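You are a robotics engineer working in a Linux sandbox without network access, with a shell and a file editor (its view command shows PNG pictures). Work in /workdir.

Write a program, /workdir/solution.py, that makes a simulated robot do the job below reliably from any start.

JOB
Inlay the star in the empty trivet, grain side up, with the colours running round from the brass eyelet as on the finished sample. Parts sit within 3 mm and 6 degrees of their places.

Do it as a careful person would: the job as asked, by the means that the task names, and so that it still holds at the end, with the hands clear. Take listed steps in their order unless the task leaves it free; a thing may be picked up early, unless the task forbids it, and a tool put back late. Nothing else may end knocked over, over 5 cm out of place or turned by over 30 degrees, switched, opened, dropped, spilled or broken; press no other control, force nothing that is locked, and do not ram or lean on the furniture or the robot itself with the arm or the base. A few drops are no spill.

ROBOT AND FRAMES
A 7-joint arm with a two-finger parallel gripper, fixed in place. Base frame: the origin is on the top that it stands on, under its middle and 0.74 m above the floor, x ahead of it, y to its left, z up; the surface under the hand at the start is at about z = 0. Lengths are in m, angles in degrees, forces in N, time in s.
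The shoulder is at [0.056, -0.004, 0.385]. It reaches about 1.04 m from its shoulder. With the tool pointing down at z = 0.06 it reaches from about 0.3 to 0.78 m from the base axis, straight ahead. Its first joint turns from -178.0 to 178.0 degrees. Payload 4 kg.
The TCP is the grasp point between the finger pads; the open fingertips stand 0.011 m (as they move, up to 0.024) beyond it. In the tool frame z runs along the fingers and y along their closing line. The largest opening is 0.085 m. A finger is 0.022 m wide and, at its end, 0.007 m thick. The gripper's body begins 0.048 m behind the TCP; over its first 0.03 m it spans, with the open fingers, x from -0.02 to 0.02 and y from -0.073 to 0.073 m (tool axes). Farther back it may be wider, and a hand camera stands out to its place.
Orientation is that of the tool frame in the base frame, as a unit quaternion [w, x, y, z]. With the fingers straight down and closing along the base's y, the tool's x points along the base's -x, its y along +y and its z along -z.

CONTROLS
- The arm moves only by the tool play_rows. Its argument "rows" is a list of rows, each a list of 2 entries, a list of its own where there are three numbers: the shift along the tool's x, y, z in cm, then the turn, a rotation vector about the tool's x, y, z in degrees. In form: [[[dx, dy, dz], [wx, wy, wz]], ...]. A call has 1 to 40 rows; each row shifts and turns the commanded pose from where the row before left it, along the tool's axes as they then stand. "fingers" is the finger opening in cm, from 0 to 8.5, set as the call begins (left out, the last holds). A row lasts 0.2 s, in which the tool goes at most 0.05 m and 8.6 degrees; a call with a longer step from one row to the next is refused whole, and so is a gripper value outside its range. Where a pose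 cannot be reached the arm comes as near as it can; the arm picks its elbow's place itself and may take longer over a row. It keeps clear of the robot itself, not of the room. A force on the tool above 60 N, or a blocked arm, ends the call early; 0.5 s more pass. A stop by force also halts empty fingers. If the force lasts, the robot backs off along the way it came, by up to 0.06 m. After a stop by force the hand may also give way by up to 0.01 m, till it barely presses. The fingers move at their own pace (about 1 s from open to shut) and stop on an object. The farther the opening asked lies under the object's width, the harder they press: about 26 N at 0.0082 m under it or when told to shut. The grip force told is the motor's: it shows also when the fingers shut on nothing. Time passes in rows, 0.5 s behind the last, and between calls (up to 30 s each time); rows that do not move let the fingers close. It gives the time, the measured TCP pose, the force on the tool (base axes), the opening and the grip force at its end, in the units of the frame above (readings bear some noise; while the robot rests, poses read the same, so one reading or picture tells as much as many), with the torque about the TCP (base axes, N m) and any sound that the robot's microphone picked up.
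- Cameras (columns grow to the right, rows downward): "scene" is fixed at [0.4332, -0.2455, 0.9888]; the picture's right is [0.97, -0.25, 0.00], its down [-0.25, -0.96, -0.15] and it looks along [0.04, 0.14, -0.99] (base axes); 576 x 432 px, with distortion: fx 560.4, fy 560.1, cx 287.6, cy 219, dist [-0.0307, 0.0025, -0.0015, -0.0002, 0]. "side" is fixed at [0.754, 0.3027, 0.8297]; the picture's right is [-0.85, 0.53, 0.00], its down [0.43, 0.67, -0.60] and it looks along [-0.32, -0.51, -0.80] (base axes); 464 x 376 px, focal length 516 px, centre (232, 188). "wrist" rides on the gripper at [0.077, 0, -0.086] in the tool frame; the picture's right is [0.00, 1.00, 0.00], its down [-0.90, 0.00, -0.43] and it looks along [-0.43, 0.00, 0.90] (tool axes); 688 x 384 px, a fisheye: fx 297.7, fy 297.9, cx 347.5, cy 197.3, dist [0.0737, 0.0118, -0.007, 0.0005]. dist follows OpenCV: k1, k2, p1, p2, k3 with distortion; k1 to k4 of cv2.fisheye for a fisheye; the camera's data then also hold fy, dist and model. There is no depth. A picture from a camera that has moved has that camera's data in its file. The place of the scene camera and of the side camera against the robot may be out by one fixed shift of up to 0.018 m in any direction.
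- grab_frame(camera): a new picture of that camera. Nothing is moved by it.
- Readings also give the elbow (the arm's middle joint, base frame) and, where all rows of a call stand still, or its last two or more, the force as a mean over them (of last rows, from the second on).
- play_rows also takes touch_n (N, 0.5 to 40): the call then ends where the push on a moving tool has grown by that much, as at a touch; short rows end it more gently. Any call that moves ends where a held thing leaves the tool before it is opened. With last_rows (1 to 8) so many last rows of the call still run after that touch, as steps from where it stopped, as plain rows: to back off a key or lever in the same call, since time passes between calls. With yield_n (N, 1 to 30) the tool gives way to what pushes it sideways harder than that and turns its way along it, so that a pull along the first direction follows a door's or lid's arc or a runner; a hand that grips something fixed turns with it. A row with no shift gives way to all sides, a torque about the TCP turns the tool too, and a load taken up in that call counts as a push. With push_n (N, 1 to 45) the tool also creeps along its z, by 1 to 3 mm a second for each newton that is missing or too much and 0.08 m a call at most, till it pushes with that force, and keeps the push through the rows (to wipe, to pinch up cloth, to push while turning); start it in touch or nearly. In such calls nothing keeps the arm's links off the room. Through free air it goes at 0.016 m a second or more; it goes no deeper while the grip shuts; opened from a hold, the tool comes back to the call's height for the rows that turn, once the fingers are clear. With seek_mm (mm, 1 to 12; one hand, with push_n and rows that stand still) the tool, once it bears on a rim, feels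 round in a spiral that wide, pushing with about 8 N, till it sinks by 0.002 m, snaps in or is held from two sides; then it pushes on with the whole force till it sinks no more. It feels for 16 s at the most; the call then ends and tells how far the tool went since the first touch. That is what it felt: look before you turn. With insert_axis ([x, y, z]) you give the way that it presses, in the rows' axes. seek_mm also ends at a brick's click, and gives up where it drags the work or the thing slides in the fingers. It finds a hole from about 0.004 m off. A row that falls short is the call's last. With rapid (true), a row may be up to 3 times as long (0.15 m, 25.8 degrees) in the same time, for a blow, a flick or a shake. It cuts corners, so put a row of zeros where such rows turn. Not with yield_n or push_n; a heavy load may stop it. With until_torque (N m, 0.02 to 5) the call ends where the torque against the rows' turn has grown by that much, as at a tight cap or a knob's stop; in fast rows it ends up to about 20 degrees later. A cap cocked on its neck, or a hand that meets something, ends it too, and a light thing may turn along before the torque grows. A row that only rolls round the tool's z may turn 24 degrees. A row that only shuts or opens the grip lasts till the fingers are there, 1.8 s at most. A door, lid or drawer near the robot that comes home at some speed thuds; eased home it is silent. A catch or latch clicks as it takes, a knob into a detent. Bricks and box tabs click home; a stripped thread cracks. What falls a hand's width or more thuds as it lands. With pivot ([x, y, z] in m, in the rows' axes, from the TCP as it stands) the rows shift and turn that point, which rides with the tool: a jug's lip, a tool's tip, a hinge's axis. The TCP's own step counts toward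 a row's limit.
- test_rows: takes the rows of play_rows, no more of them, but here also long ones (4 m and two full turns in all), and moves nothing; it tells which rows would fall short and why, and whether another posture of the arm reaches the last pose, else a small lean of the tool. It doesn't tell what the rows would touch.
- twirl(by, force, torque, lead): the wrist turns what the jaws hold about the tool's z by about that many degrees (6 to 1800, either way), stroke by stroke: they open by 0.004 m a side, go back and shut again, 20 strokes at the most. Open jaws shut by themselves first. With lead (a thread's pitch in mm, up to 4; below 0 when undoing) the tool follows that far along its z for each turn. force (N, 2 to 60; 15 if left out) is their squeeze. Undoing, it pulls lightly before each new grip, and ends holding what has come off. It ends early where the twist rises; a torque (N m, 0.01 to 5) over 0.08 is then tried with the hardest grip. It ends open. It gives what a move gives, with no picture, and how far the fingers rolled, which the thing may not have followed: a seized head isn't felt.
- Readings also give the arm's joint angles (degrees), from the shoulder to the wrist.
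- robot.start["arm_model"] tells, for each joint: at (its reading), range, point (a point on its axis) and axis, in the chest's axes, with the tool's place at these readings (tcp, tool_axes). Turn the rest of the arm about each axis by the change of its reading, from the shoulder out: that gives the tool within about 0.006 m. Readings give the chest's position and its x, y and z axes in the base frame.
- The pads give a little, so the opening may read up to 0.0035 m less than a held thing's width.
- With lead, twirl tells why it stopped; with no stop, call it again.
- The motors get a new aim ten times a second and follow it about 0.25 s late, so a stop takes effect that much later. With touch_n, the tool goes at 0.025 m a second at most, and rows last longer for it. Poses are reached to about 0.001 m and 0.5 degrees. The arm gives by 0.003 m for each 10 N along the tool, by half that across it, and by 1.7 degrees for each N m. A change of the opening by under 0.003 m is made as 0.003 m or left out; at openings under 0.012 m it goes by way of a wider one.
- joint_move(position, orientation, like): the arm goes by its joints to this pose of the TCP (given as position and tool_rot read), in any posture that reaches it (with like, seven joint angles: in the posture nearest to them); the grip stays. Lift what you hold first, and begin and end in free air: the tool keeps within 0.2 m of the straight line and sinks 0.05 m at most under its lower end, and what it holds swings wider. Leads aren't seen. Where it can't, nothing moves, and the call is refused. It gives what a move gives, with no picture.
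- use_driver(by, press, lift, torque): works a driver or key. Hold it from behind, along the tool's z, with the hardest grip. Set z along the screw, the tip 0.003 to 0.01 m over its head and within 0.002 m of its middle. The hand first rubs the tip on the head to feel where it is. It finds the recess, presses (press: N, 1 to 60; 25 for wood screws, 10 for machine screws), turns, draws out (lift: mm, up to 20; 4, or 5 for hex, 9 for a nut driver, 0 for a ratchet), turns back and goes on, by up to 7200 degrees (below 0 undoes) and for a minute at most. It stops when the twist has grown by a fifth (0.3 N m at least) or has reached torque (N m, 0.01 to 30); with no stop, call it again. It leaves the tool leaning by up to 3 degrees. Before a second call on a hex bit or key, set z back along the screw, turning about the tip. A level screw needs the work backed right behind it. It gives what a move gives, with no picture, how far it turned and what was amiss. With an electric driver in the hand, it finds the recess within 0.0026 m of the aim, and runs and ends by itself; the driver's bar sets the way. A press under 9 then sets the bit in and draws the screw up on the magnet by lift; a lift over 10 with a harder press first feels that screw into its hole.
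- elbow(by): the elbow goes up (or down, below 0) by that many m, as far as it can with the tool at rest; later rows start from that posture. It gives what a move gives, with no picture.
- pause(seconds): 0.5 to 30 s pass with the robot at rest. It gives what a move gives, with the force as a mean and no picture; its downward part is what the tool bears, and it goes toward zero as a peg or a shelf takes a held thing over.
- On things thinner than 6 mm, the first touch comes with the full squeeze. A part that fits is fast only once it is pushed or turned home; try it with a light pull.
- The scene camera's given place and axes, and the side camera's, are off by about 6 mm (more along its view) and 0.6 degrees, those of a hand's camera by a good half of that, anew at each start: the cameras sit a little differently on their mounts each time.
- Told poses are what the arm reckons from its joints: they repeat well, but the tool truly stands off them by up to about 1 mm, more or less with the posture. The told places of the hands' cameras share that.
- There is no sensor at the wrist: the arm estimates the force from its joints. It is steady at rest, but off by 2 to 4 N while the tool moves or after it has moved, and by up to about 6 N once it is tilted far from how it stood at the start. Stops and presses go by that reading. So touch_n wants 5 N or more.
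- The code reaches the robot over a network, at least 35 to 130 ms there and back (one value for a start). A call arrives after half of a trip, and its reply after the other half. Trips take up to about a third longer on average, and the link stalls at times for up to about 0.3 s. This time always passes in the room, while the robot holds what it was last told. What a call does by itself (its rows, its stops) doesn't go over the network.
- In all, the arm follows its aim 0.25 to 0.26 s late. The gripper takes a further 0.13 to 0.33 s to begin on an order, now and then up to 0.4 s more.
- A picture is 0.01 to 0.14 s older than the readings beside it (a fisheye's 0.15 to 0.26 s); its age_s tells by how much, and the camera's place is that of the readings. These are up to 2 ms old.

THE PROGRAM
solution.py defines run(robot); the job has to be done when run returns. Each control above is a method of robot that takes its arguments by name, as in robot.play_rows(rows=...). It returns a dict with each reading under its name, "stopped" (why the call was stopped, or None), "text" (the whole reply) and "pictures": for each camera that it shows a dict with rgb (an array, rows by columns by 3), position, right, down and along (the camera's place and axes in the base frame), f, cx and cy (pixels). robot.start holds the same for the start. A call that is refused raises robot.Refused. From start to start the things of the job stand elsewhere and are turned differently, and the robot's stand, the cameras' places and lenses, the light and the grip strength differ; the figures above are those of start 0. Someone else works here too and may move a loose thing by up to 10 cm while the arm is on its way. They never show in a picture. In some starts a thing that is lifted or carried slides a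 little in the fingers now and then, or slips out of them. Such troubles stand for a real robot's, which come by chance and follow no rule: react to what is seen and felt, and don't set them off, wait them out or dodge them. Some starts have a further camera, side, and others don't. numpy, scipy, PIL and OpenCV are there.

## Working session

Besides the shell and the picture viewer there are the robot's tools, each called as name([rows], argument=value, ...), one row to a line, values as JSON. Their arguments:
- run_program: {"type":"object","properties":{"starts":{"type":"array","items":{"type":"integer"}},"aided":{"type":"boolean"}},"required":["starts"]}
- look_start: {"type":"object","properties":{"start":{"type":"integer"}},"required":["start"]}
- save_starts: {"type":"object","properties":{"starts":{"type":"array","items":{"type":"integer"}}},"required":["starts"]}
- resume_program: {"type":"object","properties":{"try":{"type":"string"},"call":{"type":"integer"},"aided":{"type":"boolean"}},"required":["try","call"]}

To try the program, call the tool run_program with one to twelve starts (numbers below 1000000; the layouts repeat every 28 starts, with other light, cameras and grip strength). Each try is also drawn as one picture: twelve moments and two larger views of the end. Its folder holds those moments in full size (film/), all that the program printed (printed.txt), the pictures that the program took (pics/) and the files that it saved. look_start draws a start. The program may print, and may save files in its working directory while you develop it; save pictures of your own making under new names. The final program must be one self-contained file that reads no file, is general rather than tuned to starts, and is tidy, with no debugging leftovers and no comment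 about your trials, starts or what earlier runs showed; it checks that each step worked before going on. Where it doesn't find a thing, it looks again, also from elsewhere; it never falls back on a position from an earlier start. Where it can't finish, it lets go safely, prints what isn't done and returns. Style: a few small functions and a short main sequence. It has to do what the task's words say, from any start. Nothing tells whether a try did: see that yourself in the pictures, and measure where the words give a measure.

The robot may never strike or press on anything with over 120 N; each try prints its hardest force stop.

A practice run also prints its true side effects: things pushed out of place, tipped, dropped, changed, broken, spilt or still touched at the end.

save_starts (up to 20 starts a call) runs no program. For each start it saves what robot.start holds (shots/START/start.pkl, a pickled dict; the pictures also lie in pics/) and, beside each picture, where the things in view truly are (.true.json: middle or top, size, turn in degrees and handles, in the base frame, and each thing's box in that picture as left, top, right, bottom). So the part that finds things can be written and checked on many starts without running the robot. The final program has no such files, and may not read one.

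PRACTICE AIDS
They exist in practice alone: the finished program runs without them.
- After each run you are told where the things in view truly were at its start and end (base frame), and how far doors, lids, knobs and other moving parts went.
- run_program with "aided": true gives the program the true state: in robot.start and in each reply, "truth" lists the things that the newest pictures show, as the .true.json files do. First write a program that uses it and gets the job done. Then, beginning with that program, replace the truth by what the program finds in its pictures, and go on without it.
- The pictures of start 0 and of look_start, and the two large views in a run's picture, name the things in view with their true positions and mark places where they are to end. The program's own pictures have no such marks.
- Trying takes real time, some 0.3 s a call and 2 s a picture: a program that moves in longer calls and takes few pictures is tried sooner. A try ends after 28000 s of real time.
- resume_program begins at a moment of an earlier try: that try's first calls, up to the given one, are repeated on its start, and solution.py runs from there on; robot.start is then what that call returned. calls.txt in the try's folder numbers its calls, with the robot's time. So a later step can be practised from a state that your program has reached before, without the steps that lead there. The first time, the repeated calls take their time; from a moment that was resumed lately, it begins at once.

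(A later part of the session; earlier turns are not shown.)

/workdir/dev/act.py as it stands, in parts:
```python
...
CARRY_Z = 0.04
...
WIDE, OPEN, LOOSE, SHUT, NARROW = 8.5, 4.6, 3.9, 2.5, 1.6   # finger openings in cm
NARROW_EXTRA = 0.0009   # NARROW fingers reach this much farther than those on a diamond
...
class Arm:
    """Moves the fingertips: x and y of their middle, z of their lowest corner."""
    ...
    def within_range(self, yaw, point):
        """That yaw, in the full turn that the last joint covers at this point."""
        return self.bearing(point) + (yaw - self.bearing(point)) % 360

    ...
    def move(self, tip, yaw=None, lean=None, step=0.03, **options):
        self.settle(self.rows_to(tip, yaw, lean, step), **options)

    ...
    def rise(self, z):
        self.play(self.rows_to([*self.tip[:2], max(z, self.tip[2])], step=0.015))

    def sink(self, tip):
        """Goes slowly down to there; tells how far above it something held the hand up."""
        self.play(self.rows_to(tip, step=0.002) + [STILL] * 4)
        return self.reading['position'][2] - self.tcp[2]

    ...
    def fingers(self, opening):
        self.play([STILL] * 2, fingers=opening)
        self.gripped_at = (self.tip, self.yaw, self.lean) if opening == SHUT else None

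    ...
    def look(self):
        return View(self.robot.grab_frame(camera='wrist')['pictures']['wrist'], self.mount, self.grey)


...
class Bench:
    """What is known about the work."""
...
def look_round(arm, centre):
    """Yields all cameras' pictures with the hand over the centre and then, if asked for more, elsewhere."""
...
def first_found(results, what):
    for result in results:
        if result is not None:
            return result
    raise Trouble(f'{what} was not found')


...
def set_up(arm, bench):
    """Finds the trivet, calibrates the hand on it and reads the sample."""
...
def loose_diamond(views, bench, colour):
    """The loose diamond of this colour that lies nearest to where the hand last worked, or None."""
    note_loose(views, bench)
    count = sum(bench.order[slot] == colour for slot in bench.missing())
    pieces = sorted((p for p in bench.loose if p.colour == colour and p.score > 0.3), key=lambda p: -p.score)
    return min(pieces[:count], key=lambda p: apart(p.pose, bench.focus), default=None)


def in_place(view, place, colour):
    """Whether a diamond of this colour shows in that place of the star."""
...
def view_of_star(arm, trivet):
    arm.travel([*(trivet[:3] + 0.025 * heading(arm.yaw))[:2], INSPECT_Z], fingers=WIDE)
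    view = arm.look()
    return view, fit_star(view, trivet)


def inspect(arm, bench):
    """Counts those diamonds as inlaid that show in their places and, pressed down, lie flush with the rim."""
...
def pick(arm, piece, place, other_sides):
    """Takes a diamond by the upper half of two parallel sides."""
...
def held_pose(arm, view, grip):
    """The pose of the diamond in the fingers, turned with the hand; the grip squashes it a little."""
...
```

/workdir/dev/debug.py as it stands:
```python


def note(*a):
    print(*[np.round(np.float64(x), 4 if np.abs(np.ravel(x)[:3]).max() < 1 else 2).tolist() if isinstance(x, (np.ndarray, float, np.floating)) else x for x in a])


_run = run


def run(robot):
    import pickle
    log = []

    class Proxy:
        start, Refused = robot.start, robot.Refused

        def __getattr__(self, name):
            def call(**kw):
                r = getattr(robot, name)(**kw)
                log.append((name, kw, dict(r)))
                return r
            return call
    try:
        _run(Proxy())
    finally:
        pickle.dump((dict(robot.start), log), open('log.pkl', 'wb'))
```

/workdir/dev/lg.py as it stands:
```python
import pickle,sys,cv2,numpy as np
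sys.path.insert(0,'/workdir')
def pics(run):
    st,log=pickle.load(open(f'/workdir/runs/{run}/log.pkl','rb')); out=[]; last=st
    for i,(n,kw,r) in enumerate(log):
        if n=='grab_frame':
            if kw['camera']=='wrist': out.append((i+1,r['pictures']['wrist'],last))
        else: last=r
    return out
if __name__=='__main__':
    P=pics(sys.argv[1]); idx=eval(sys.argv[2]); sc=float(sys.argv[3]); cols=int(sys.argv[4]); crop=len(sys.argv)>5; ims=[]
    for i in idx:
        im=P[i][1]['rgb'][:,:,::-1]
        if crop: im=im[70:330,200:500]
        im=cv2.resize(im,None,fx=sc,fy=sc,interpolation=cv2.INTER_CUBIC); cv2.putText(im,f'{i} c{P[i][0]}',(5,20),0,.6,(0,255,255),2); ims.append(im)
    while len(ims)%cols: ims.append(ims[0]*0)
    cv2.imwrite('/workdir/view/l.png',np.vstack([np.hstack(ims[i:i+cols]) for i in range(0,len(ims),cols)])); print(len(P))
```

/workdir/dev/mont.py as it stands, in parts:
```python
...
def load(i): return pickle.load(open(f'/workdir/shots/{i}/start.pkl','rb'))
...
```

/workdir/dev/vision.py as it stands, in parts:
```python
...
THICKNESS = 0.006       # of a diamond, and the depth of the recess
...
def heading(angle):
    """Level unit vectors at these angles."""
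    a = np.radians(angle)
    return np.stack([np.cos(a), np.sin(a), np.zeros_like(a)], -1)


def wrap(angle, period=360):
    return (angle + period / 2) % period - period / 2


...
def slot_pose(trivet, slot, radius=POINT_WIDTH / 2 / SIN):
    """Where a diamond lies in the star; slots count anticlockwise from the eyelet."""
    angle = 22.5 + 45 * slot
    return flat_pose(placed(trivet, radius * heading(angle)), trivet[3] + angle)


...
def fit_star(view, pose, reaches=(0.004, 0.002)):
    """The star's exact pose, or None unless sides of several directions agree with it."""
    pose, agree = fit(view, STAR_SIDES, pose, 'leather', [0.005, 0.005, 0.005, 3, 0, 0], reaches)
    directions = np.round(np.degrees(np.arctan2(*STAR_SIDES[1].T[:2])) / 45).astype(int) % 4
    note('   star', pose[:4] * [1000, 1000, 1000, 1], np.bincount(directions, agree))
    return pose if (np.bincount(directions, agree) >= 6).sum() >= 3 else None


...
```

View /workdir/runs/008_start0/film.png

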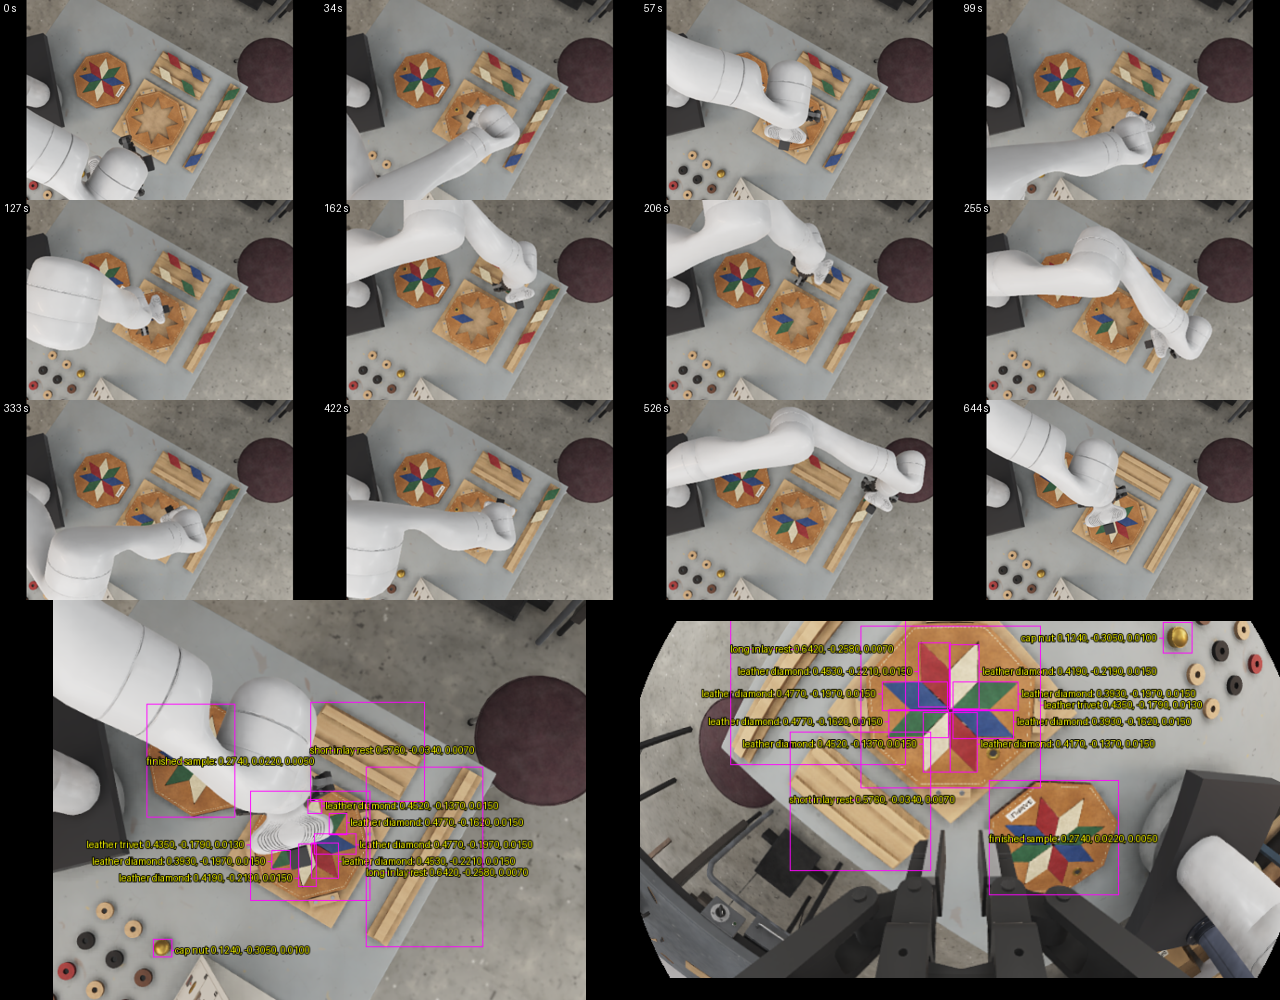

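```bash
cd /workdir && grep -v "   fit\|LAID" runs/008_start0/printed.txt | cut -c1-200
```

```text
   star [432.88, -172.14, 33.76, -0.44] [28.0, 28.0, 28.0, 28.0]
   star [436.22, -181.06, 13.06, 0.06] [28.0, 28.0, 28.0, 28.0]
   star [432.31, -179.53, 13.93, 0.07] [28.0, 28.0, 28.0, 28.0]
   star [433.16, -180.15, 11.82, 0.1] [27.0, 28.0, 28.0, 28.0]
   star [434.86, -178.69, 12.16, 0.06] [28.0, 28.0, 26.0, 28.0]
   star [435.69, -180.15, 11.95, 0.05] [28.0, 28.0, 28.0, 28.0]
mount [0.39, 2.22, -5.56] [0.0009, 0.2647, 0.0444] res [0.3035, 0.3816, 0.1985, 0.3344, 0.2848] grey [0.0, 0.01, 5.14]
trivet [0.4345, -0.1801, 0.018, 135.0968, 0.0, 0.0]
   star [435.22, -181.04, 17.71, 135.15] [14.0, 19.0, 14.0, 21.0]
finger 0.0173 0.0177 0.023
   star [434.4, -180.16, 19.81, 0.1] [28.0, 28.0, 28.0, 28.0]
   star [272.3, 21.59, 7.03, -1.05] [8.0, 21.0, 23.0, 14.0]
  sample [0.4344, -0.1802, 0.0198, 135.1035] ('wood', 'wood', 'wood', 'wood', 'wood', 'wood', 'wood', 'wood')
  sample [0.2723, 0.0216, 0.007, 133.9453] ('blue', 'green', 'cream', 'red', 'blue', 'green', 'cream', 'red')
   star [434.08, -180.56, 19.12, 0.11] [28.0, 28.0, 28.0, 28.0]
   star [273.54, 21.33, 9.85, -1.27] [13.0, 23.0, 23.0, 14.0]
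  sample [0.4341, -0.1806, 0.0191, 135.1079] ('wood', 'wood', 'wood', 'wood', 'wood', 'wood', 'wood', 'wood')
  sample [0.2735, 0.0213, 0.0098, 133.7291] ('blue', 'green', 'cream', 'red', 'blue', 'green', 'cream', 'red')
   star [434.53, -180.16, 18.28, 135.12] [28.0, 28.0, 28.0, 28.0]
   red [0.6005, -0.2902, 0.018] 24.0 2.34
   red [0.5605, 0.0238, 0.018] 114.0 1.74
   green [0.5865, -0.0942, 0.018] 114.0 1.48
   blue [0.5345, -0.3582, 0.018] 24.0 1.67
   green [0.7385, -0.1562, 0.018] 24.0 1.63
   blue [0.6325, -0.0442, 0.018] 114.0 1.36
   cream [0.5165, -0.0222, 0.018] 114.0 0.6918
   cream [0.6685, -0.2242, 0.018] 18.0 1.07
SLOT 0 try 0 t 70.7
pick blue [0.5345, -0.3582, 0.018] yaw 226.5 lean 0 skew 22.5
  top 0.0193 held up -0.3 gap 0.032 19.8 j [-34.9, 42.7, 54.9]
   err [1.18, -0.56, -0.82] j [-12.2, 36.0, -8.6]
  inhand [0.651, -0.2759, -0.0019] [0.07, 0.0, 1.21]
   star [434.31, -179.84, 17.67, 135.13] [17.0, 18.0, 17.0, 28.0]
  error [-2.24, 0.58, -15.52] -0.0545 -1.21
  inhand [0.249, -0.3091, -0.0007] [-0.182, 0.0, 0.3001]
   star [434.28, -179.79, 17.95, 135.16] [16.0, 15.0, 16.0, 27.0]
  error [0.5278, -0.5179, 0.8626] 0.2836 -0.3001
  inhand [0.1098, -0.0617, -0.0003] [-0.3, 0.0, 1.21]
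   star [434.15, -179.85, 17.7, 135.13] [16.0, 15.0, 16.0, 27.0]
  error [-0.4504, -0.3065, -0.388] 0.078 -1.21
  down 0.288 [1.0, 0.9, -0.6]
   star [434.27, -180.17, 18.2, 135.15] [28.0, 28.0, 28.0, 28.0]
  FLUSH 0 0.193
SLOT 1 try 0 t 140.0
pick green [0.5865, -0.0942, 0.018] yaw 91.5 lean 0 skew -22.5
  top 0.0191 held up 0.4 gap 0.032 18.6 j [4.4, -6.4, -74.1]
   err [0.26, 1.18, 0.4] j [-14.4, 36.6, -4.4]
  inhand [0.306, -0.284, 0.0004] [0.2245, 0.0, 0.8145]
   star [434.01, -180.23, 17.76, 135.17] [17.0, 18.0, 17.0, 28.0]
  error [-1.03, -1.54, -16.14] -0.2037 -0.8145
  inhand [0.3966, 0.273, 0.0006] [0.4158, 0.0, 0.5065]
   star [434.1, -180.37, 17.83, 135.15] [16.0, 16.0, 16.0, 27.0]
  error [0.2531, 0.8944, -0.0662] -0.219 -0.5065
  inhand [-0.0072, 0.2982, -0.0] [0.325, 0.0, 0.3064]
   star [433.92, -180.3, 17.78, 135.14] [16.0, 16.0, 16.0, 27.0]
  error [-0.0221, -0.1007, 0.0751] 0.0847 -0.3064
  down 0.2249 [1.9, 0.8, 0.3]
   star [434.03, -179.93, 18.11, 134.98] [28.0, 28.0, 28.0, 28.0]
  FLUSH 1 0.1097
SLOT 2 try 0 t 186.7
pick cream [0.5165, -0.0222, 0.018] yaw 136.5 lean 0 skew 22.5
  top 0.019 held up 0.0 gap 0.0325 19.5 j [-5.0, 9.8, -49.8]
   err [-1.22, -0.45, 1.21] j [-37.1, 59.7, 68.9]
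  inhand [-1.89, 0.33, 0.0] [-0.08, 0.0, 2.46]
   star [434.05, -180.44, 17.35, 135.09] [17.0, 28.0, 17.0, 17.0]
  error [0.98, 1.86, -17.66] 0.1963 -2.46
  inhand [-1.96, 0.42, 0.0] [-0.3, 0.0, 2.35]
   star [434.34, -180.57, 17.38, 135.11] [17.0, 27.0, 17.0, 17.0]
  error [0.396, -0.4082, 0.272] 0.2394 -2.35
  down 0.328 [1.8, 0.7, 0.6]
   star [434.19, -180.26, 18.14, 135.03] [28.0, 28.0, 28.0, 28.0]
  FLUSH 2 -0.0206
SLOT 3 try 0 t 232.2
pick red [0.6005, -0.2902, 0.018] yaw 1.5 lean 0 skew -22.5
  top 0.0191 held up 0.0 gap 0.032 19.4 j [25.1, -29.7, -134.0]
Trouble: stopped in row 9: the held thing left the tool; the commanded pose is now the measured one
   star [434.19, -179.75, 17.79, 134.94] [28.0, 28.0, 28.0, 28.0]
   red [0.5102, -0.2478, 0.018] 78.0 2.1
   red [0.5622, 0.0222, 0.018] 114.0 1.73
   green [0.7362, -0.1578, 0.018] 24.0 1.64
   blue [0.6322, -0.0438, 0.018] 114.0 1.36
   cream [0.6722, -0.2238, 0.018] 24.0 1.06
SLOT 3 try 1 t 283.0
pick red [0.5102, -0.2478, 0.018] yaw 280.5 lean 0 skew 22.5
  top 0.0234 held up 0.2 gap 0.032 18.8 j [-27.4, 39.7, 102.2]
  inhand [0.5183, 0.317, 0.0016] [0.0304, 0.0, 0.4043]
   star [434.45, -180.43, 17.58, 135.05] [28.0, 17.0, 18.0, 17.0]
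  error [0.17, -1.49, -15.8] 0.0772 -0.4043
  inhand [0.5463, 0.2917, 0.0017] [0.197, 0.0, -0.2629]
   star [434.44, -180.52, 17.56, 135.05] [27.0, 16.0, 15.0, 16.0]
  error [1.1, 0.42, -0.22] -0.1616 0.2629
  inhand [0.6092, 0.6165, 0.0019] [0.4556, 0.0, -0.22]
   star [434.59, -180.44, 17.63, 135.04] [28.0, 16.0, 15.0, 16.0]
  error [-0.0487, -0.379, -0.0516] -0.2748 0.22
  down 2.15 [-0.5, 1.0, 5.8]
  inhand [0.3999, 0.3877, 0.0013] [0.4006, 0.0, -0.4334]
   star [434.65, -180.52, 17.65, 135.04] [28.0, 16.0, 16.0, 16.0]
  error [-0.2749, -0.3503, 0.3685] -0.2156 0.4334
  down 2.33 [0.6, 0.4, 3.1]
  inhand [0.3552, 0.5263, 0.0011] [0.4778, 0.0, -0.6335]
   star [434.88, -180.55, 17.61, 135.07] [28.0, 16.0, 15.0, 16.0]
  error [-0.6478, -0.232, 0.6261] -0.2613 0.6335
  down 1.47 [-0.7, 1.7, 2.3]
  inhand [0.4682, 0.4333, 0.0015] [0.4767, 0.0, -0.768]
   star [434.87, -180.57, 17.63, 135.09] [27.0, 16.0, 16.0, 16.0]
  error [-0.3002, -0.0678, 0.5485] -0.2465 0.768
  down 1.95 [-0.5, 0.8, 1.5]
  inhand [0.446, 0.5639, 0.0014] [0.51, 0.0, -1.19]
   star [434.98, -180.58, 17.57, 135.08] [28.0, 16.0, 16.0, 16.0]
  error [-0.5048, -0.3526, 0.2834] -0.2861 1.19
  down 1.72 [0.9, 0.8, 3.6]
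  inhand [0.3428, 0.6634, 0.0011] [0.43, 0.0, -1.7]
   star [434.97, -180.56, 17.63, 135.09] [28.0, 16.0, 15.0, 16.0]
  error [-0.3487, -0.2275, 0.3437] -0.1941 1.7
  down 1.66 [0.2, 1.6, 3.5]
Trouble: the diamond does not go into its place
   err [-0.63, -0.99, -1.08] j [-30.5, 37.3, 99.5]
   star [434.31, -180.38, 17.97, 135.08] [28.0, 28.0, 28.0, 28.0]
   red [0.5123, -0.2484, 0.018] 84.0 2.15
   green [0.7403, -0.1564, 0.018] 24.0 1.64
   cream [0.6683, -0.2264, 0.018] 18.0 1.03
   red [0.5623, 0.0216, 0.018] 114.0 1.72
   blue [0.6323, -0.0444, 0.018] 114.0 1.36
SLOT 3 try 2 t 386.4
pick red [0.5123, -0.2484, 0.018] yaw 241.5 lean 0 skew -22.5
   err [1.26, 0.29, 0.62] j [-22.1, 28.8, 66.6]
  top 0.0235 held up -0.1 gap 0.032 19.2 j [-19.7, 29.5, 65.8]
  inhand [-1.12, 0.53, -0.0] [-0.2, 0.0, 1.94]
   star [434.42, -180.69, 17.47, 135.09] [17.0, 28.0, 17.0, 18.0]
  error [-0.05, 0.44, -16.02] 0.2135 -1.94
  inhand [-0.6842, 0.6584, -0.0019] [-0.1082, 0.0, 0.9045]
   star [434.74, -180.65, 17.75, 135.1] [14.0, 25.0, 17.0, 17.0]
  error [0.2511, -0.7513, 0.2657] -0.0828 -0.9045
  inhand [-0.5387, 0.4953, -0.0015] [-0.1316, 0.0, 0.6535]
   star [434.31, -180.7, 17.57, 135.11] [14.0, 24.0, 16.0, 15.0]
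  error [0.498, 0.056, 0.2818] 0.0331 -0.6535
  down 0.7182 [1.4, 0.6, 0.1]
   star [434.2, -180.29, 17.86, 135.07] [26.0, 28.0, 21.0, 21.0]
  FLUSH 3 0.4109
SLOT 4 try 0 t 461.1
pick blue [0.6323, -0.0444, 0.018] yaw 136.5 lean 0 skew 22.5
   err [0.4315, -0.9943, 0.5316] j [8.4, -10.7, -32.0]
  top 0.0192 held up 0.2 gap 0.032 19.8 j [8.3, -10.9, -31.9]
  inhand [-0.9248, -0.0277, -0.0041] [0.2886, 0.0, 0.2301]
   star [435.13, -180.1, 18.04, 134.98] [17.0, 18.0, 10.0, 21.0]
  error [-0.87, 0.71, -15.63] -0.3757 -0.2301
  inhand [-0.5531, -0.0961, -0.0025] [-0.0739, 0.0, -0.6029]
   star [434.92, -179.95, 17.98, 134.97] [16.0, 16.0, 10.0, 21.0]
  error [0.389, -0.4758, -0.5839] 0.3457 0.6029
  down -0.1161 [-0.6, -0.1, -1.6]
   star [435.2, -179.7, 17.8, 135.11] [28.0, 28.0, 21.0, 21.0]
  FLUSH 4 0.316
SLOT 5 try 0 t 508.1
pick green [0.7403, -0.1564, 0.018] yaw 46.5 lean 0 skew 22.5
  top 0.0193 held up 0.2 gap 0.032 19.7 j [32.6, -34.4, -109.7]
   err [0.4, 1.64, -0.19] j [23.8, -39.2, -78.5]
  inhand [0.4724, -0.0285, -0.0004] [0.46, 0.0, 1.41]
   star [434.96, -179.44, 17.86, 135.07] [18.0, 17.0, 21.0, 9.0]
  error [-0.54, -1.27, -15.65] -0.4913 -1.41
  inhand [0.8053, -0.4241, -0.0006] [0.3506, 0.0, 0.9052]
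   star [435.37, -179.73, 17.7, 135.04] [16.0, 16.0, 20.0, 10.0]
  error [0.4379, 0.5334, -0.508] 0.075 -0.9052
  down 0.008 [0.0, 1.0, 1.1]
   star [435.0, -179.24, 17.57, 135.16] [28.0, 28.0, 21.0, 21.0]
  FLUSH 5 0.5401
SLOT 6 try 0 t 551.9
pick cream [0.6683, -0.2264, 0.018] yaw 40.5 lean 0 skew 22.5
  top 0.0189 held up -0.4 gap 0.032 19.0 j [31.2, -34.7, -97.5]
  inhand [0.4711, -0.4226, 0.0004] [-0.56, 0.0, -1.48]
   star [434.84, -179.17, 17.55, 135.16] [17.0, 28.0, 14.0, 14.0]
  error [-0.5, 0.88, -16.15] 0.5638 1.48
  inhand [0.4464, -0.6798, 0.0003] [-0.65, 0.0, -1.77]
   star [435.23, -179.38, 17.64, 135.15] [16.0, 27.0, 14.0, 11.0]
  error [-0.0625, 0.4377, 0.1301] 0.0739 1.77
  down -0.0301 [1.1, 0.6, 0.0]
   star [434.3, -178.93, 17.75, 135.4] [28.0, 28.0, 21.0, 21.0]
  FLUSH 6 0.5539
SLOT 7 try 0 t 594.2
pick red [0.5623, 0.0216, 0.018] yaw 91.5 lean 0 skew -22.5
  top 0.0192 held up 0.3 gap 0.032 19.5 j [18.6, -28.8, -68.7]
  inhand [-0.27, -0.3982, -0.0004] [-0.2, 0.0, 1.66]
   star [434.55, -178.55, 17.45, 135.38] [17.0, 28.0, 14.0, 8.0]
  error [0.38, 0.72, -16.25] 0.1786 -1.66
  inhand [-0.5478, -0.5129, -0.0008] [0.204, 0.0, -0.4969]
   star [434.79, -178.36, 17.8, 135.39] [16.0, 27.0, 14.0, 8.0]
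  error [0.2965, -0.2742, -0.2046] -0.3986 0.4969
  down 2.2 [-1.8, 0.6, 6.4]
  inhand [-0.1881, -0.3269, -0.0003] [0.0272, 0.0, -0.2769]
   star [434.56, -178.57, 17.48, 135.38] [16.0, 27.0, 14.0, 10.0]
  error [-0.3488, 0.0831, -0.0167] -0.2286 0.2769
  down 0.2167 [-0.3, 0.3, -0.6]
   star [434.72, -178.68, 17.75, 135.32] [28.0, 28.0, 14.0, 14.0]
  FLUSH 7 0.4512
The star is inlaid.
time 644.2
```

```bash
cd /workdir/dev && cat > calls.py <<'E'
import pickle,sys,numpy as np
st,log=pickle.load(open(f'/workdir/runs/{sys.argv[1]}/log.pkl','rb')); k=0
for i,(n,kw,r) in enumerate(log):
    show=int(sys.argv[2])<=i+1<=int(sys.argv[3])
    if n=='grab_frame':
        if show: print(i+1,'pic',kw['camera'],k)
        k+=kw['camera']=='wrist'
    elif show: print(i+1,n,len(kw.get('rows',[])),{a:b for a,b in kw.items() if a!='rows'},'t',r['time_s'],r['position'],'F',r['ft_force'],'gap',r['finger_gap'],r['finger_force'],(r['stopped'] or '')[:60],r.get('sound',''))
E
python3 calls.py 008_start0 100 150; python3 lg.py 008_start0 "[22,23,24,25,26,27,28,29,33,34,35,36]" 1.5 4 c
```

```text
100 play_rows 5 {'fingers': 4.6} t 203.7 [0.5181, -0.0233, 0.0474] F [1.3, 0.7, -1.4] gap 0.0464 0.1  
101 pic wrist 24
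102 play_rows 9 {} t 206.1 [0.517, -0.0237, 0.039] F [1.0, 0.9, 0.4] gap 0.0464 0.1  
103 play_rows 2 {'fingers': 2.5} t 208.1 [0.5171, -0.0238, 0.0392] F [0.8, 0.9, 0.8] gap 0.0325 19.5  
104 play_rows 2 {} t 209.1 [0.5165, -0.0237, 0.0636] F [2.1, 1.6, -0.6] gap 0.0325 19.6  
105 play_rows 4 {} t 210.4 [0.4657, -0.1224, 0.0635] F [2.1, 1.3, -0.7] gap 0.0325 19.5  
106 play_rows 21 {} t 215.1 [0.4158, -0.2214, 0.0642] F [1.9, 0.9, -1.2] gap 0.0325 19.7  
107 pic wrist 25
108 play_rows 6 {} t 217.0 [0.4166, -0.2192, 0.0463] F [1.3, 1.2, 0.6] gap 0.0325 19.4  
109 pic wrist 26
110 play_rows 7 {} t 219.2 [0.4175, -0.2194, 0.0413] F [1.8, 0.7, 0.6] gap 0.0325 19.8  
111 play_rows 2 {'fingers': 3.9} t 220.5 [0.4173, -0.2195, 0.0405] F [2.0, 1.1, -0.2] gap 0.0393 0.0  
112 play_rows 12 {'fingers': 8.5} t 223.5 [0.4348, -0.2049, 0.123] F [1.7, 0.4, -1.2] gap 0.0848 0.0  
113 pic wrist 27
114 play_rows 10 {'fingers': 1.6} t 226.1 [0.4175, -0.2209, 0.0503] F [1.5, 1.7, -0.1] gap 0.0163 0.1  
115 play_rows 18 {'touch_n': 6} t 228.7 [0.4171, -0.2213, 0.0422] F [2.2, 0.8, 0.9] gap 0.0163 0.0 stopped in row 10: the force on the tool changed by as much  
116 pause 0 {'seconds': 0.5} t 229.8 [0.4171, -0.2213, 0.0422] F [2.0, 0.9, 0.7] gap 0.0163 0.1  
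117 play_rows 6 {} t 231.5 [0.4172, -0.2214, 0.042] F [0.8, 1.6, 7.1] gap 0.0163 0.0  
118 play_rows 1 {} t 232.2 [0.4169, -0.2209, 0.0465] F [2.4, 0.7, -0.4] gap 0.0163 0.0  
119 play_rows 40 {'fingers': 4.6} t 240.8 [0.5264, -0.255, 0.0958] F [2.0, 0.2, 0.2] gap 0.0464 0.1  
120 play_rows 3 {'fingers': 4.6} t 241.9 [0.5264, -0.2551, 0.0959] F [2.0, 0.2, 0.3] gap 0.0464 0.0  
121 play_rows 7 {} t 243.9 [0.6001, -0.2902, 0.0962] F [1.7, 1.6, 0.1] gap 0.0464 0.1  
122 pic wrist 28
123 play_rows 8 {'fingers': 1.6} t 246.5 [0.6063, -0.2907, 0.051] F [0.8, 2.5, 0.2] gap 0.0163 0.0  
124 play_rows 18 {'touch_n': 6} t 249.2 [0.6063, -0.2913, 0.0432] F [2.3, 0.7, 1.0] gap 0.0163 0.2 stopped in row 11: the force on the tool changed by as much  
125 pause 0 {'seconds': 0.5} t 250.3 [0.6065, -0.2913, 0.0432] F [2.5, 0.6, 0.6] gap 0.0163 0.2  
126 play_rows 6 {} t 252.0 [0.6065, -0.2915, 0.043] F [1.5, 1.1, 5.1] gap 0.0163 0.2  
127 play_rows 1 {} t 252.8 [0.6065, -0.2904, 0.0485] F [1.0, 1.6, -1.6] gap 0.0163 0.1  
128 play_rows 5 {'fingers': 4.6} t 255.1 [0.6054, -0.2903, 0.0479] F [1.4, 0.8, -0.3] gap 0.0464 0.0  
129 pic wrist 29
130 play_rows 9 {} t 257.5 [0.6055, -0.29, 0.0391] F [0.4, 1.7, 0.2] gap 0.0464 0.1  
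131 play_rows 2 {'fingers': 2.5} t 259.6 [0.6055, -0.2901, 0.0392] F [0.4, 1.8, 0.2] gap 0.032 19.4  
132 play_rows 2 {} t 261.3 [0.6052, -0.2902, 0.0622] F [1.8, 1.0, -0.4] gap 0.032 19.9  
133 play_rows 3 {} t 262.4 [0.5276, -0.2558, 0.0628] F [0.9, -0.5, -0.8] gap 0.032 19.1  
134 play_rows 38 {} t 264.7 [0.5078, -0.2471, 0.0623] F [1.0, 1.3, -0.3] gap 0.0236 0.1 stopped in row 9: the held thing left the tool; the commande 
135 pause 0 {'seconds': 0.5} t 265.7 [0.5078, -0.2471, 0.0623] F [1.1, 1.1, 0.0] gap 0.0236 0.0  
136 play_rows 2 {'fingers': 4.6} t 267.8 [0.5081, -0.2459, 0.0621] F [0.5, 0.1, -0.3] gap 0.0456 0.1  
137 play_rows 5 {} t 269.4 [0.5082, -0.2466, 0.1234] F [1.3, -0.8, -0.7] gap 0.0456 0.0  
138 play_rows 11 {'fingers': 8.5} t 272.7 [0.4429, -0.1568, 0.1228] F [1.7, 0.7, -1.2] gap 0.0852 0.1  
139 pic wrist 30
140 play_rows 15 {'fingers': 8.5} t 276.4 [0.4338, -0.1793, 0.2736] F [1.4, 1.3, -0.5] gap 0.0852 0.1  
141 pic wrist 31
142 play_rows 30 {'fingers': 8.5} t 283.0 [0.4342, -0.1795, 0.2728] F [1.7, 0.3, -0.8] gap 0.0852 0.2  
143 pic wrist 32
144 pic scene 33
145 pic side 33
146 play_rows 17 {'fingers': 4.6} t 315.4 [0.4812, -0.234, 0.0958] F [0.9, 0.8, -0.2] gap 0.0464 0.1  
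147 play_rows 6 {} t 317.2 [0.51, -0.2475, 0.0956] F [0.6, 2.4, -0.2] gap 0.0464 0.1  
148 pic wrist 33
149 play_rows 7 {'fingers': 1.6} t 319.6 [0.5115, -0.2495, 0.0549] F [1.1, 0.5, -0.2] gap 0.0163 0.1  
150 play_rows 18 {'touch_n': 6} t 322.2 [0.5115, -0.2498, 0.0474] F [0.9, 0.8, 1.7] gap 0.0163 0.3 stopped in row 10: the force on the tool changed by as much  
73
```

View /workdir/view/l.png

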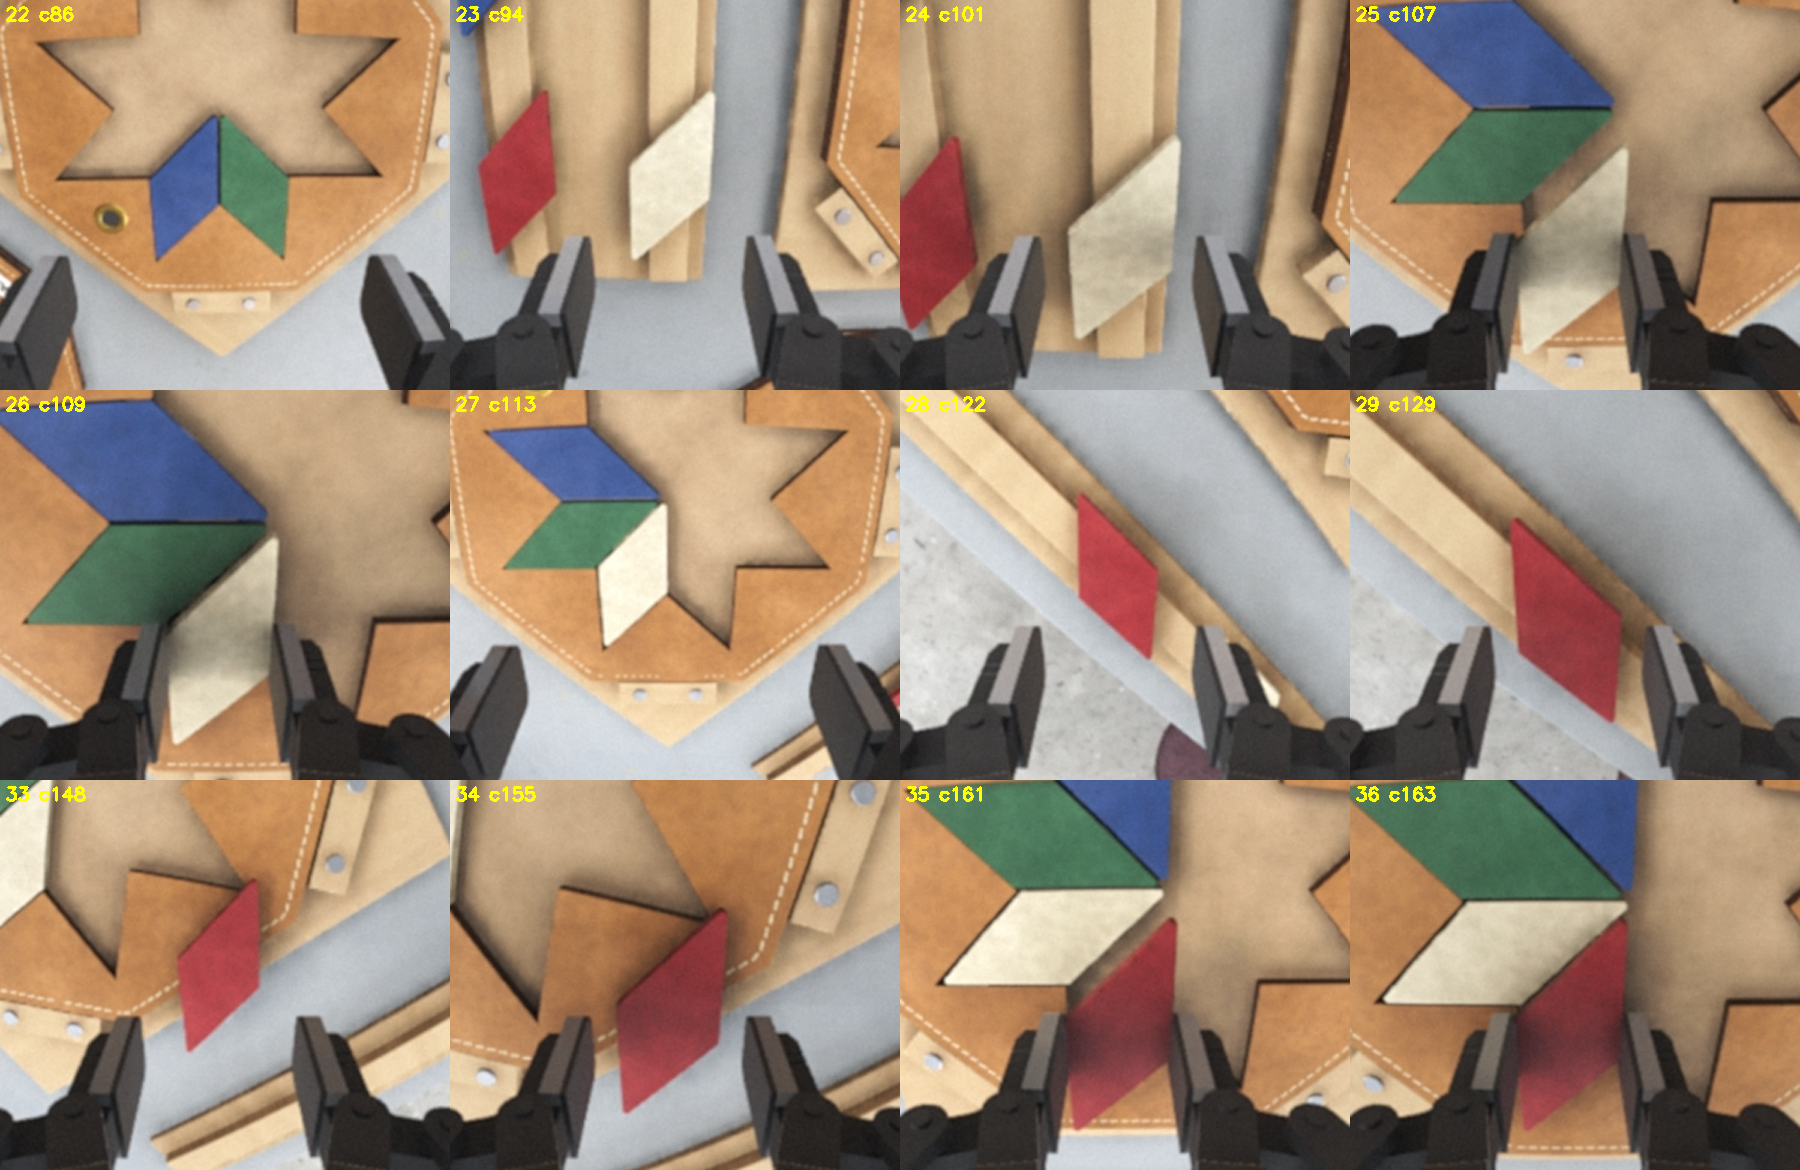

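```bash
cd /workdir/dev && cat > exp1.py <<'E'


def run(robot):
    arm, bench = Arm(robot), Bench()
    set_up(arm, bench)
    inspect(arm, bench)
    piece = first_found((loose_diamond(views, bench, 'blue') for views in look_round(arm, bench.trivet)), 'x')
    place = slot_pose(bench.trivet, 0)
    grip = pick(arm, piece, place, 0)
    arm.rise(CARRY_Z)
    arm.move([*place[:2], CARRY_Z], arm.within_range(place[3] + grip.skew, place))
    def meas():
        view = arm.look()
        held, star = held_pose(arm, view, grip), fit_star(view, bench.trivet)
        p = slot_pose(star, 0)
        N = np.array([heading(p[3] + grip.skew * 3 * s)[:2] for s in (-1, 1)])  # gripped-side wall, slanted wall
        return held, star, p, N
    for want in [(0,0),(.5,-1),(1,-1),(1.4,-1),(1.8,-1),(2.2,-1),(-1,.5),(-1,1),(-1,1.4),(-1,1.8),(-1,2.2),(0,0)]:
        for k in range(2):
            held, star, p, N = meas()
            d = np.linalg.solve(N, np.array(want) / 1000)
            error = p + [*d, THICKNESS + 0.003, grip.skew, 0, 0] - held
            if k and np.linalg.norm(error[:2]) < .0007: break
            arm.move(arm.tip + error[:3], arm.yaw + wrap(error[3]), step=0.01); error[:] = 0
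        above = arm.tip
        up = arm.sink([*above[:2] + error[:2], star[2] + 0.0006])
        cmd = arm.tcp; arm.tcp = np.array(arm.reading['position'])
        held, star, p, N = meas(); arm.tcp = cmd
        note('RES want', want, 'got', N @ (held - p)[:2] * 1000, 'turn', wrap(held[3] - p[3] - grip.skew), 'pitch', held[5], 'z', (held[2] - star[2]) * 1000, 'up', up * 1000, arm.reading['ft_force'], (star - bench.trivet)[:2] * 1000)
        arm.move(above)
    arm.sink([*above[:2], star[2] + 0.0006])
    arm.fingers(LOOSE)
    for drag, press in ((-3, .002), (5, .002), (-3, .001), (5, .001)):
        view, t = view_of_star(arm, bench.trivet)
        note('RES trivet', (t - bench.trivet)[:4] * [1000, 1000, 1000, 1])
        in_place(view, slot_pose(t, 0), 'blue')
        arm.move(place[:3] + [0, 0, .008], fingers=0)
        up = arm.sink(np.r_[place[:2], t[2] + NARROW_EXTRA - press])
        note('RES up', up * 1000, arm.reading['ft_force'])
        arm.sink(arm.tip + drag / 1000 * heading(place[3]))
        note('RES dragged', drag, (arm.reading['position'] - arm.tcp) * 1000, arm.reading['ft_force'])
        arm.rise(0.03)
    view, t = view_of_star(arm, bench.trivet)
    note('RES trivet', (t - bench.trivet)[:4] * [1000, 1000, 1000, 1])
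    in_place(view, slot_pose(t, 0), 'blue')
E
cat vision.py act.py exp1.py debug.py > ../solution.py
```

```text
(no output)
```

run_program(starts=[1])

```text
start 1: the program crashed; ended at 128 s after 46 calls; force stops 0; side effects: star diamond3 is still touched; picture: runs/009_start1/film.png
truly, at the start (base frame, m): leather diamond middle [0.613, -0.257, 0.016], turned 25.0 degrees; leather diamond middle [0.627, 0.083, 0.016], turned 113.0 degrees; leather diamond middle [0.741, -0.116, 0.016], turned 25.0 degrees; leather diamond middle [0.745, 0.06, 0.016], turned 113.0 degrees; leather diamond middle [0.674, 0.13, 0.016], turned 113.0 degrees; leather diamond middle [0.677, -0.186, 0.016], turned 25.0 degrees; leather diamond middle [0.699, 0.013, 0.016], turned 113.0 degrees; leather diamond middle [0.549, -0.327, 0.016], turned 25.0 degrees; leather trivet middle [0.541, -0.074, 0.013], turned 45.0 degrees; long inlay rest middle [0.645, -0.221, 0.007], turned 48.0 degrees; short inlay rest middle [0.686, 0.071, 0.007], turned 45.0 degrees; finished sample middle [0.396, 0.188, 0.005], turned 45.0 degrees; cap nut middle [0.23, -0.199, 0.01], turned -45.0 degrees; leather washer middle [0.185, -0.153, 0.004], turned -135.0 degrees
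truly, at the end (base frame, m): leather diamond middle [0.613, -0.257, 0.016], turned 25.0 degrees; leather diamond middle [0.627, 0.083, 0.016], turned 113.0 degrees; leather diamond middle [0.741, -0.116, 0.016], turned 25.0 degrees; leather diamond middle [0.749, 0.063, 0.016], turned 115.0 degrees; leather diamond middle [0.674, 0.13, 0.016], turned 113.0 degrees; leather diamond middle [0.677, -0.186, 0.016], turned 25.0 degrees; leather diamond middle [0.699, 0.013, 0.016], turned 113.0 degrees; leather diamond middle [0.549, -0.327, 0.016], turned 25.0 degrees; short inlay rest middle [0.686, 0.071, 0.007], turned 45.0 degrees; leather trivet middle [0.541, -0.074, 0.013], turned 45.0 degrees; long inlay rest middle [0.645, -0.221, 0.007], turned 48.0 degrees; finished sample middle [0.396, 0.188, 0.005], turned 45.0 degrees
', 'wood', 'wood', 'wood', 'wood', 'wood', 'wood')
   star [541.28, -73.39, 18.51, 0.08] [28.0, 28.0, 28.0, 28.0]
   star [396.42, 187.77, 10.29, 0.32] [14.0, 21.0, 19.0, 7.0]
  sample [0.5413, -0.0734, 0.0185, 135.0829] ('wood', 'wood', 'wood', 'wood', 'wood', 'wood', 'wood', 'wood')
   star [534.95, -79.24, 41.12, 0.48] [21.0, 16.0, 26.0, 21.0]
   star [385.96, 179.52, 20.55, 0.85] [14.0, 28.0, 22.0, 3.0]
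  sample [0.5349, -0.0792, 0.0411, 135.4847] ('wood', 'wood', 'wood', 'wood', 'wood', 'wood', 'wood', 'wood')
  sample [0.386, 0.1795, 0.0205, 135.8458] ('blue', 'green', 'cream', 'red', 'blue', 'green', 'cream', 'red')
   star [529.56, -78.91, 26.86, 0.37] [28.0, 28.0, 28.0, 28.0]
   star [384.07, 190.72, 8.97, 0.82] [14.0, 28.0, 14.0, 1.0]
  sample [0.5296, -0.0789, 0.0269, 135.3711] ('wood', 'wood', 'wood', 'wood', 'wood', 'wood', 'wood', 'wood')
  sample [0.3841, 0.1907, 0.009, 135.8206] ('blue', 'green', 'cream', 'red', 'blue', 'green', 'cream', 'red')
   star [541.56, -73.26, 18.3, 135.06] [28.0, 28.0, 28.0, 28.0]
   red [0.6736, 0.1287, 0.018] 114.0 1.65
   green [0.6976, 0.0147, 0.018] 114.0 1.63
   green [0.7416, -0.1153, 0.018] 24.0 1.59
   cream [0.6276, 0.0847, 0.018] 114.0 0.8786
   cream [0.6736, -0.1853, 0.018] 24.0 0.8322
   blue [0.7456, 0.0527, 0.018] 30.0 1.04
   red [0.6116, -0.2553, 0.018] 24.0 1.74
   blue [0.5496, -0.3253, 0.018] 24.0 1.28
   red [0.1356, -0.2953, 0.018] 114.0 0.2843
pick blue [0.7456, 0.0527, 0.018] yaw 52.5 lean 0 skew 22.5
   err [-0.4264, -0.819, -0.975] j [26.5, -29.5, -105.5]
   fit blue [745.4, 59.59, 19.78, 113.5, -0.99, -1.79] [9.0, 9.0, 9.0, 9.0]
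   fit blue [745.48, 60.34, 19.09, 113.48, 3.18, -0.79] [9.0, 9.0, 9.0, 9.0]
Traceback (most recent call last):
  File "solution.py", line 826, in run
    _run(Proxy())
    ~~~~^^^^^^^^^
  File "solution.py", line 766, in run
    grip = pick(arm, piece, place, 0)
  File "solution.py", line 661, in pick
    arm.fingers(SHUT)
    ~~~~~~~~~~~^^^^^^
  File "solution.py", line 419, in fingers
    self.play([STILL] * 2, fingers=opening)
    ~~~~~~~~~^^^^^^^^^^^^^^^^^^^^^^^^^^^^^^
  File "solution.py", line 375, in play
    raise Trouble(stopped)
<run_path>.Trouble: stopped in row 2: the held thing left the tool; the commanded pose is now the measured one
```

```bash
cd /workdir/dev && head -24 ../runs/009_start1/printed.txt | cut -c1-200; python3 calls.py 009_start1 30 50; python3 lg.py 009_start1 "[6,7,11,12]" 1.2 2; python3 - <<'E'
import pickle
st,log=pickle.load(open('/workdir/runs/009_start1/log.pkl','rb'))
print(log[-2][2]['text']); print(log[-3][2]['text'])
E
```

```text
   star [534.87, -79.22, 41.04, 0.51] [23.0, 19.0, 22.0, 21.0]
   star [541.41, -74.99, 21.5, 0.06] [28.0, 28.0, 28.0, 28.0]
   star [541.01, -71.76, 21.55, 0.03] [28.0, 28.0, 28.0, 28.0]
   star [542.19, -71.86, 20.64, 0.05] [28.0, 26.0, 28.0, 28.0]
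   star [542.75, -74.27, 20.63, 0.05] [26.0, 25.0, 25.0, 28.0]
   star [540.52, -75.42, 20.38, 0.07] [28.0, 25.0, 26.0, 28.0]
mount [-1.4, 0.85, 3.01] [0.1104, 0.2924, 0.0608] res [0.2369, 0.2424, 0.2316, 0.296, 0.357] grey [0.0, 0.03, 4.98]
trivet [0.5412, -0.0736, 0.018, 135.0726, 0.0, 0.0]
   star [541.81, -73.89, 17.72, 135.06] [14.0, 15.0, 14.0, 21.0]
finger 0.0174 0.0177 0.0231
   star [541.19, -73.07, 19.4, 0.11] [28.0, 28.0, 28.0, 28.0]
  sample [0.5412, -0.0731, 0.0194, 135.114] ('wood', 'wood', 'wood', 'wood', 'wood', 'wood', 'wood', 'wood')
   star [541.28, -73.39, 18.51, 0.08] [28.0, 28.0, 28.0, 28.0]
   star [396.42, 187.77, 10.29, 0.32] [14.0, 21.0, 19.0, 7.0]
  sample [0.5413, -0.0734, 0.0185, 135.0829] ('wood', 'wood', 'wood', 'wood', 'wood', 'wood', 'wood', 'wood')
   star [534.95, -79.24, 41.12, 0.48] [21.0, 16.0, 26.0, 21.0]
   star [385.96, 179.52, 20.55, 0.85] [14.0, 28.0, 22.0, 3.0]
  sample [0.5349, -0.0792, 0.0411, 135.4847] ('wood', 'wood', 'wood', 'wood', 'wood', 'wood', 'wood', 'wood')
  sample [0.386, 0.1795, 0.0205, 135.8458] ('blue', 'green', 'cream', 'red', 'blue', 'green', 'cream', 'red')
   star [529.56, -78.91, 26.86, 0.37] [28.0, 28.0, 28.0, 28.0]
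   star [384.07, 190.72, 8.97, 0.82] [14.0, 28.0, 14.0, 1.0]
  sample [0.5296, -0.0789, 0.0269, 135.3711] ('wood', 'wood', 'wood', 'wood', 'wood', 'wood', 'wood', 'wood')
  sample [0.3841, 0.1907, 0.009, 135.8206] ('blue', 'green', 'cream', 'red', 'blue', 'green', 'cream', 'red')
   star [541.56, -73.26, 18.3, 135.06] [28.0, 28.0, 28.0, 28.0]
30 play_rows 30 {'fingers': 8.5} t 71.5 [0.5415, -0.0725, 0.2731] F [-0.1, -0.7, -2.1] gap 0.085 0.2  
31 pic wrist 10
32 pic scene 11
33 pic side 11
34 play_rows 39 {'fingers': 4.6} t 107.9 [0.6226, -0.0026, 0.0951] F [-0.6, -0.6, -0.5] gap 0.0464 0.0  
35 play_rows 9 {} t 110.2 [0.7457, 0.0537, 0.0962] F [0.1, -0.6, -1.1] gap 0.0464 0.0  
36 pic wrist 11
37 play_rows 15 {'fingers': 1.6} t 114.3 [0.7458, 0.0593, 0.0521] F [-0.1, -0.8, -0.8] gap 0.0164 0.0  
38 play_rows 18 {'touch_n': 6} t 117.3 [0.7464, 0.0593, 0.0432] F [-0.9, -0.9, 0.1] gap 0.0164 0.0 stopped in row 12: the force on the tool changed by as much  
39 pause 0 {'seconds': 0.5} t 118.3 [0.7457, 0.0589, 0.0433] F [-0.3, -1.2, -0.9] gap 0.0164 0.1  
40 play_rows 6 {} t 120.1 [0.7462, 0.0588, 0.0431] F [-2.2, -1.0, 3.0] gap 0.0164 0.3  
41 play_rows 1 {} t 120.8 [0.7451, 0.0586, 0.0475] F [0.2, -1.2, -2.2] gap 0.0164 0.1  
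42 play_rows 5 {'fingers': 4.6} t 123.0 [0.7455, 0.0599, 0.0479] F [-0.2, -0.8, -1.6] gap 0.0464 0.1  
43 pic wrist 12
44 play_rows 9 {} t 125.4 [0.7453, 0.0606, 0.0398] F [0.5, -0.4, -1.2] gap 0.0464 0.1  
45 play_rows 2 {'fingers': 2.5} t 126.9 [0.7467, 0.0607, 0.0428] F [0.9, -0.2, 0.3] gap 0.023 0.8 stopped in row 2: the held thing left the tool; the commande 
46 pause 0 {'seconds': 0.5} t 127.9 [0.7467, 0.0608, 0.0428] F [1.0, -0.6, 0.1] gap 0.023 0.7  
13
time_s: 126.9
position: [0.7467, 0.0607, 0.0428]
tool_rot: [-0.004, 0.928, -0.371, 0.002]
ft_force: [0.9, -0.2, 0.3]
mean force: [0.51, -0.37, -0.39]
torque: [0.09, 0.42, 0.14]
finger_gap: 0.023
finger_force: 0.8
joint angles: [8.9, 75.1, 13.2, 42.1, -14.6, 63.6, -42.5]
elbow: [0.463, 0.0571, 0.4918]
joints allow a turn about the tool's z of: [140.0, -240.0]
chest position: [-0.0001, 0.0001, 0.3849]
chest axes: [[1.0, 0.0, 0.0], [0.0, 1.0, 0.0], [0.0, 0.0, 1.0]]
stopped in row 2: the held thing left the tool; the commanded pose is now the measured one
time_s: 125.4
position: [0.7453, 0.0606, 0.0398]
tool_rot: [-0.003, 0.928, -0.371, 0.0]
ft_force: [0.5, -0.4, -1.2]
mean force: [0.53, -0.33, -1.17]
torque: [-0.02, 0.4, 0.17]
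finger_gap: 0.0464
finger_force: 0.1
joint angles: [8.9, 75.3, 13.2, 42.1, -14.6, 63.6, -42.5]
elbow: [0.463, 0.0568, 0.4898]
joints allow a turn about the tool's z of: [140.0, -240.0]
chest position: [-0.0001, 0.0001, 0.3849]
chest axes: [[1.0, 0.0, 0.0], [0.0, 1.0, 0.0], [0.0, 0.0, 1.0]]
```

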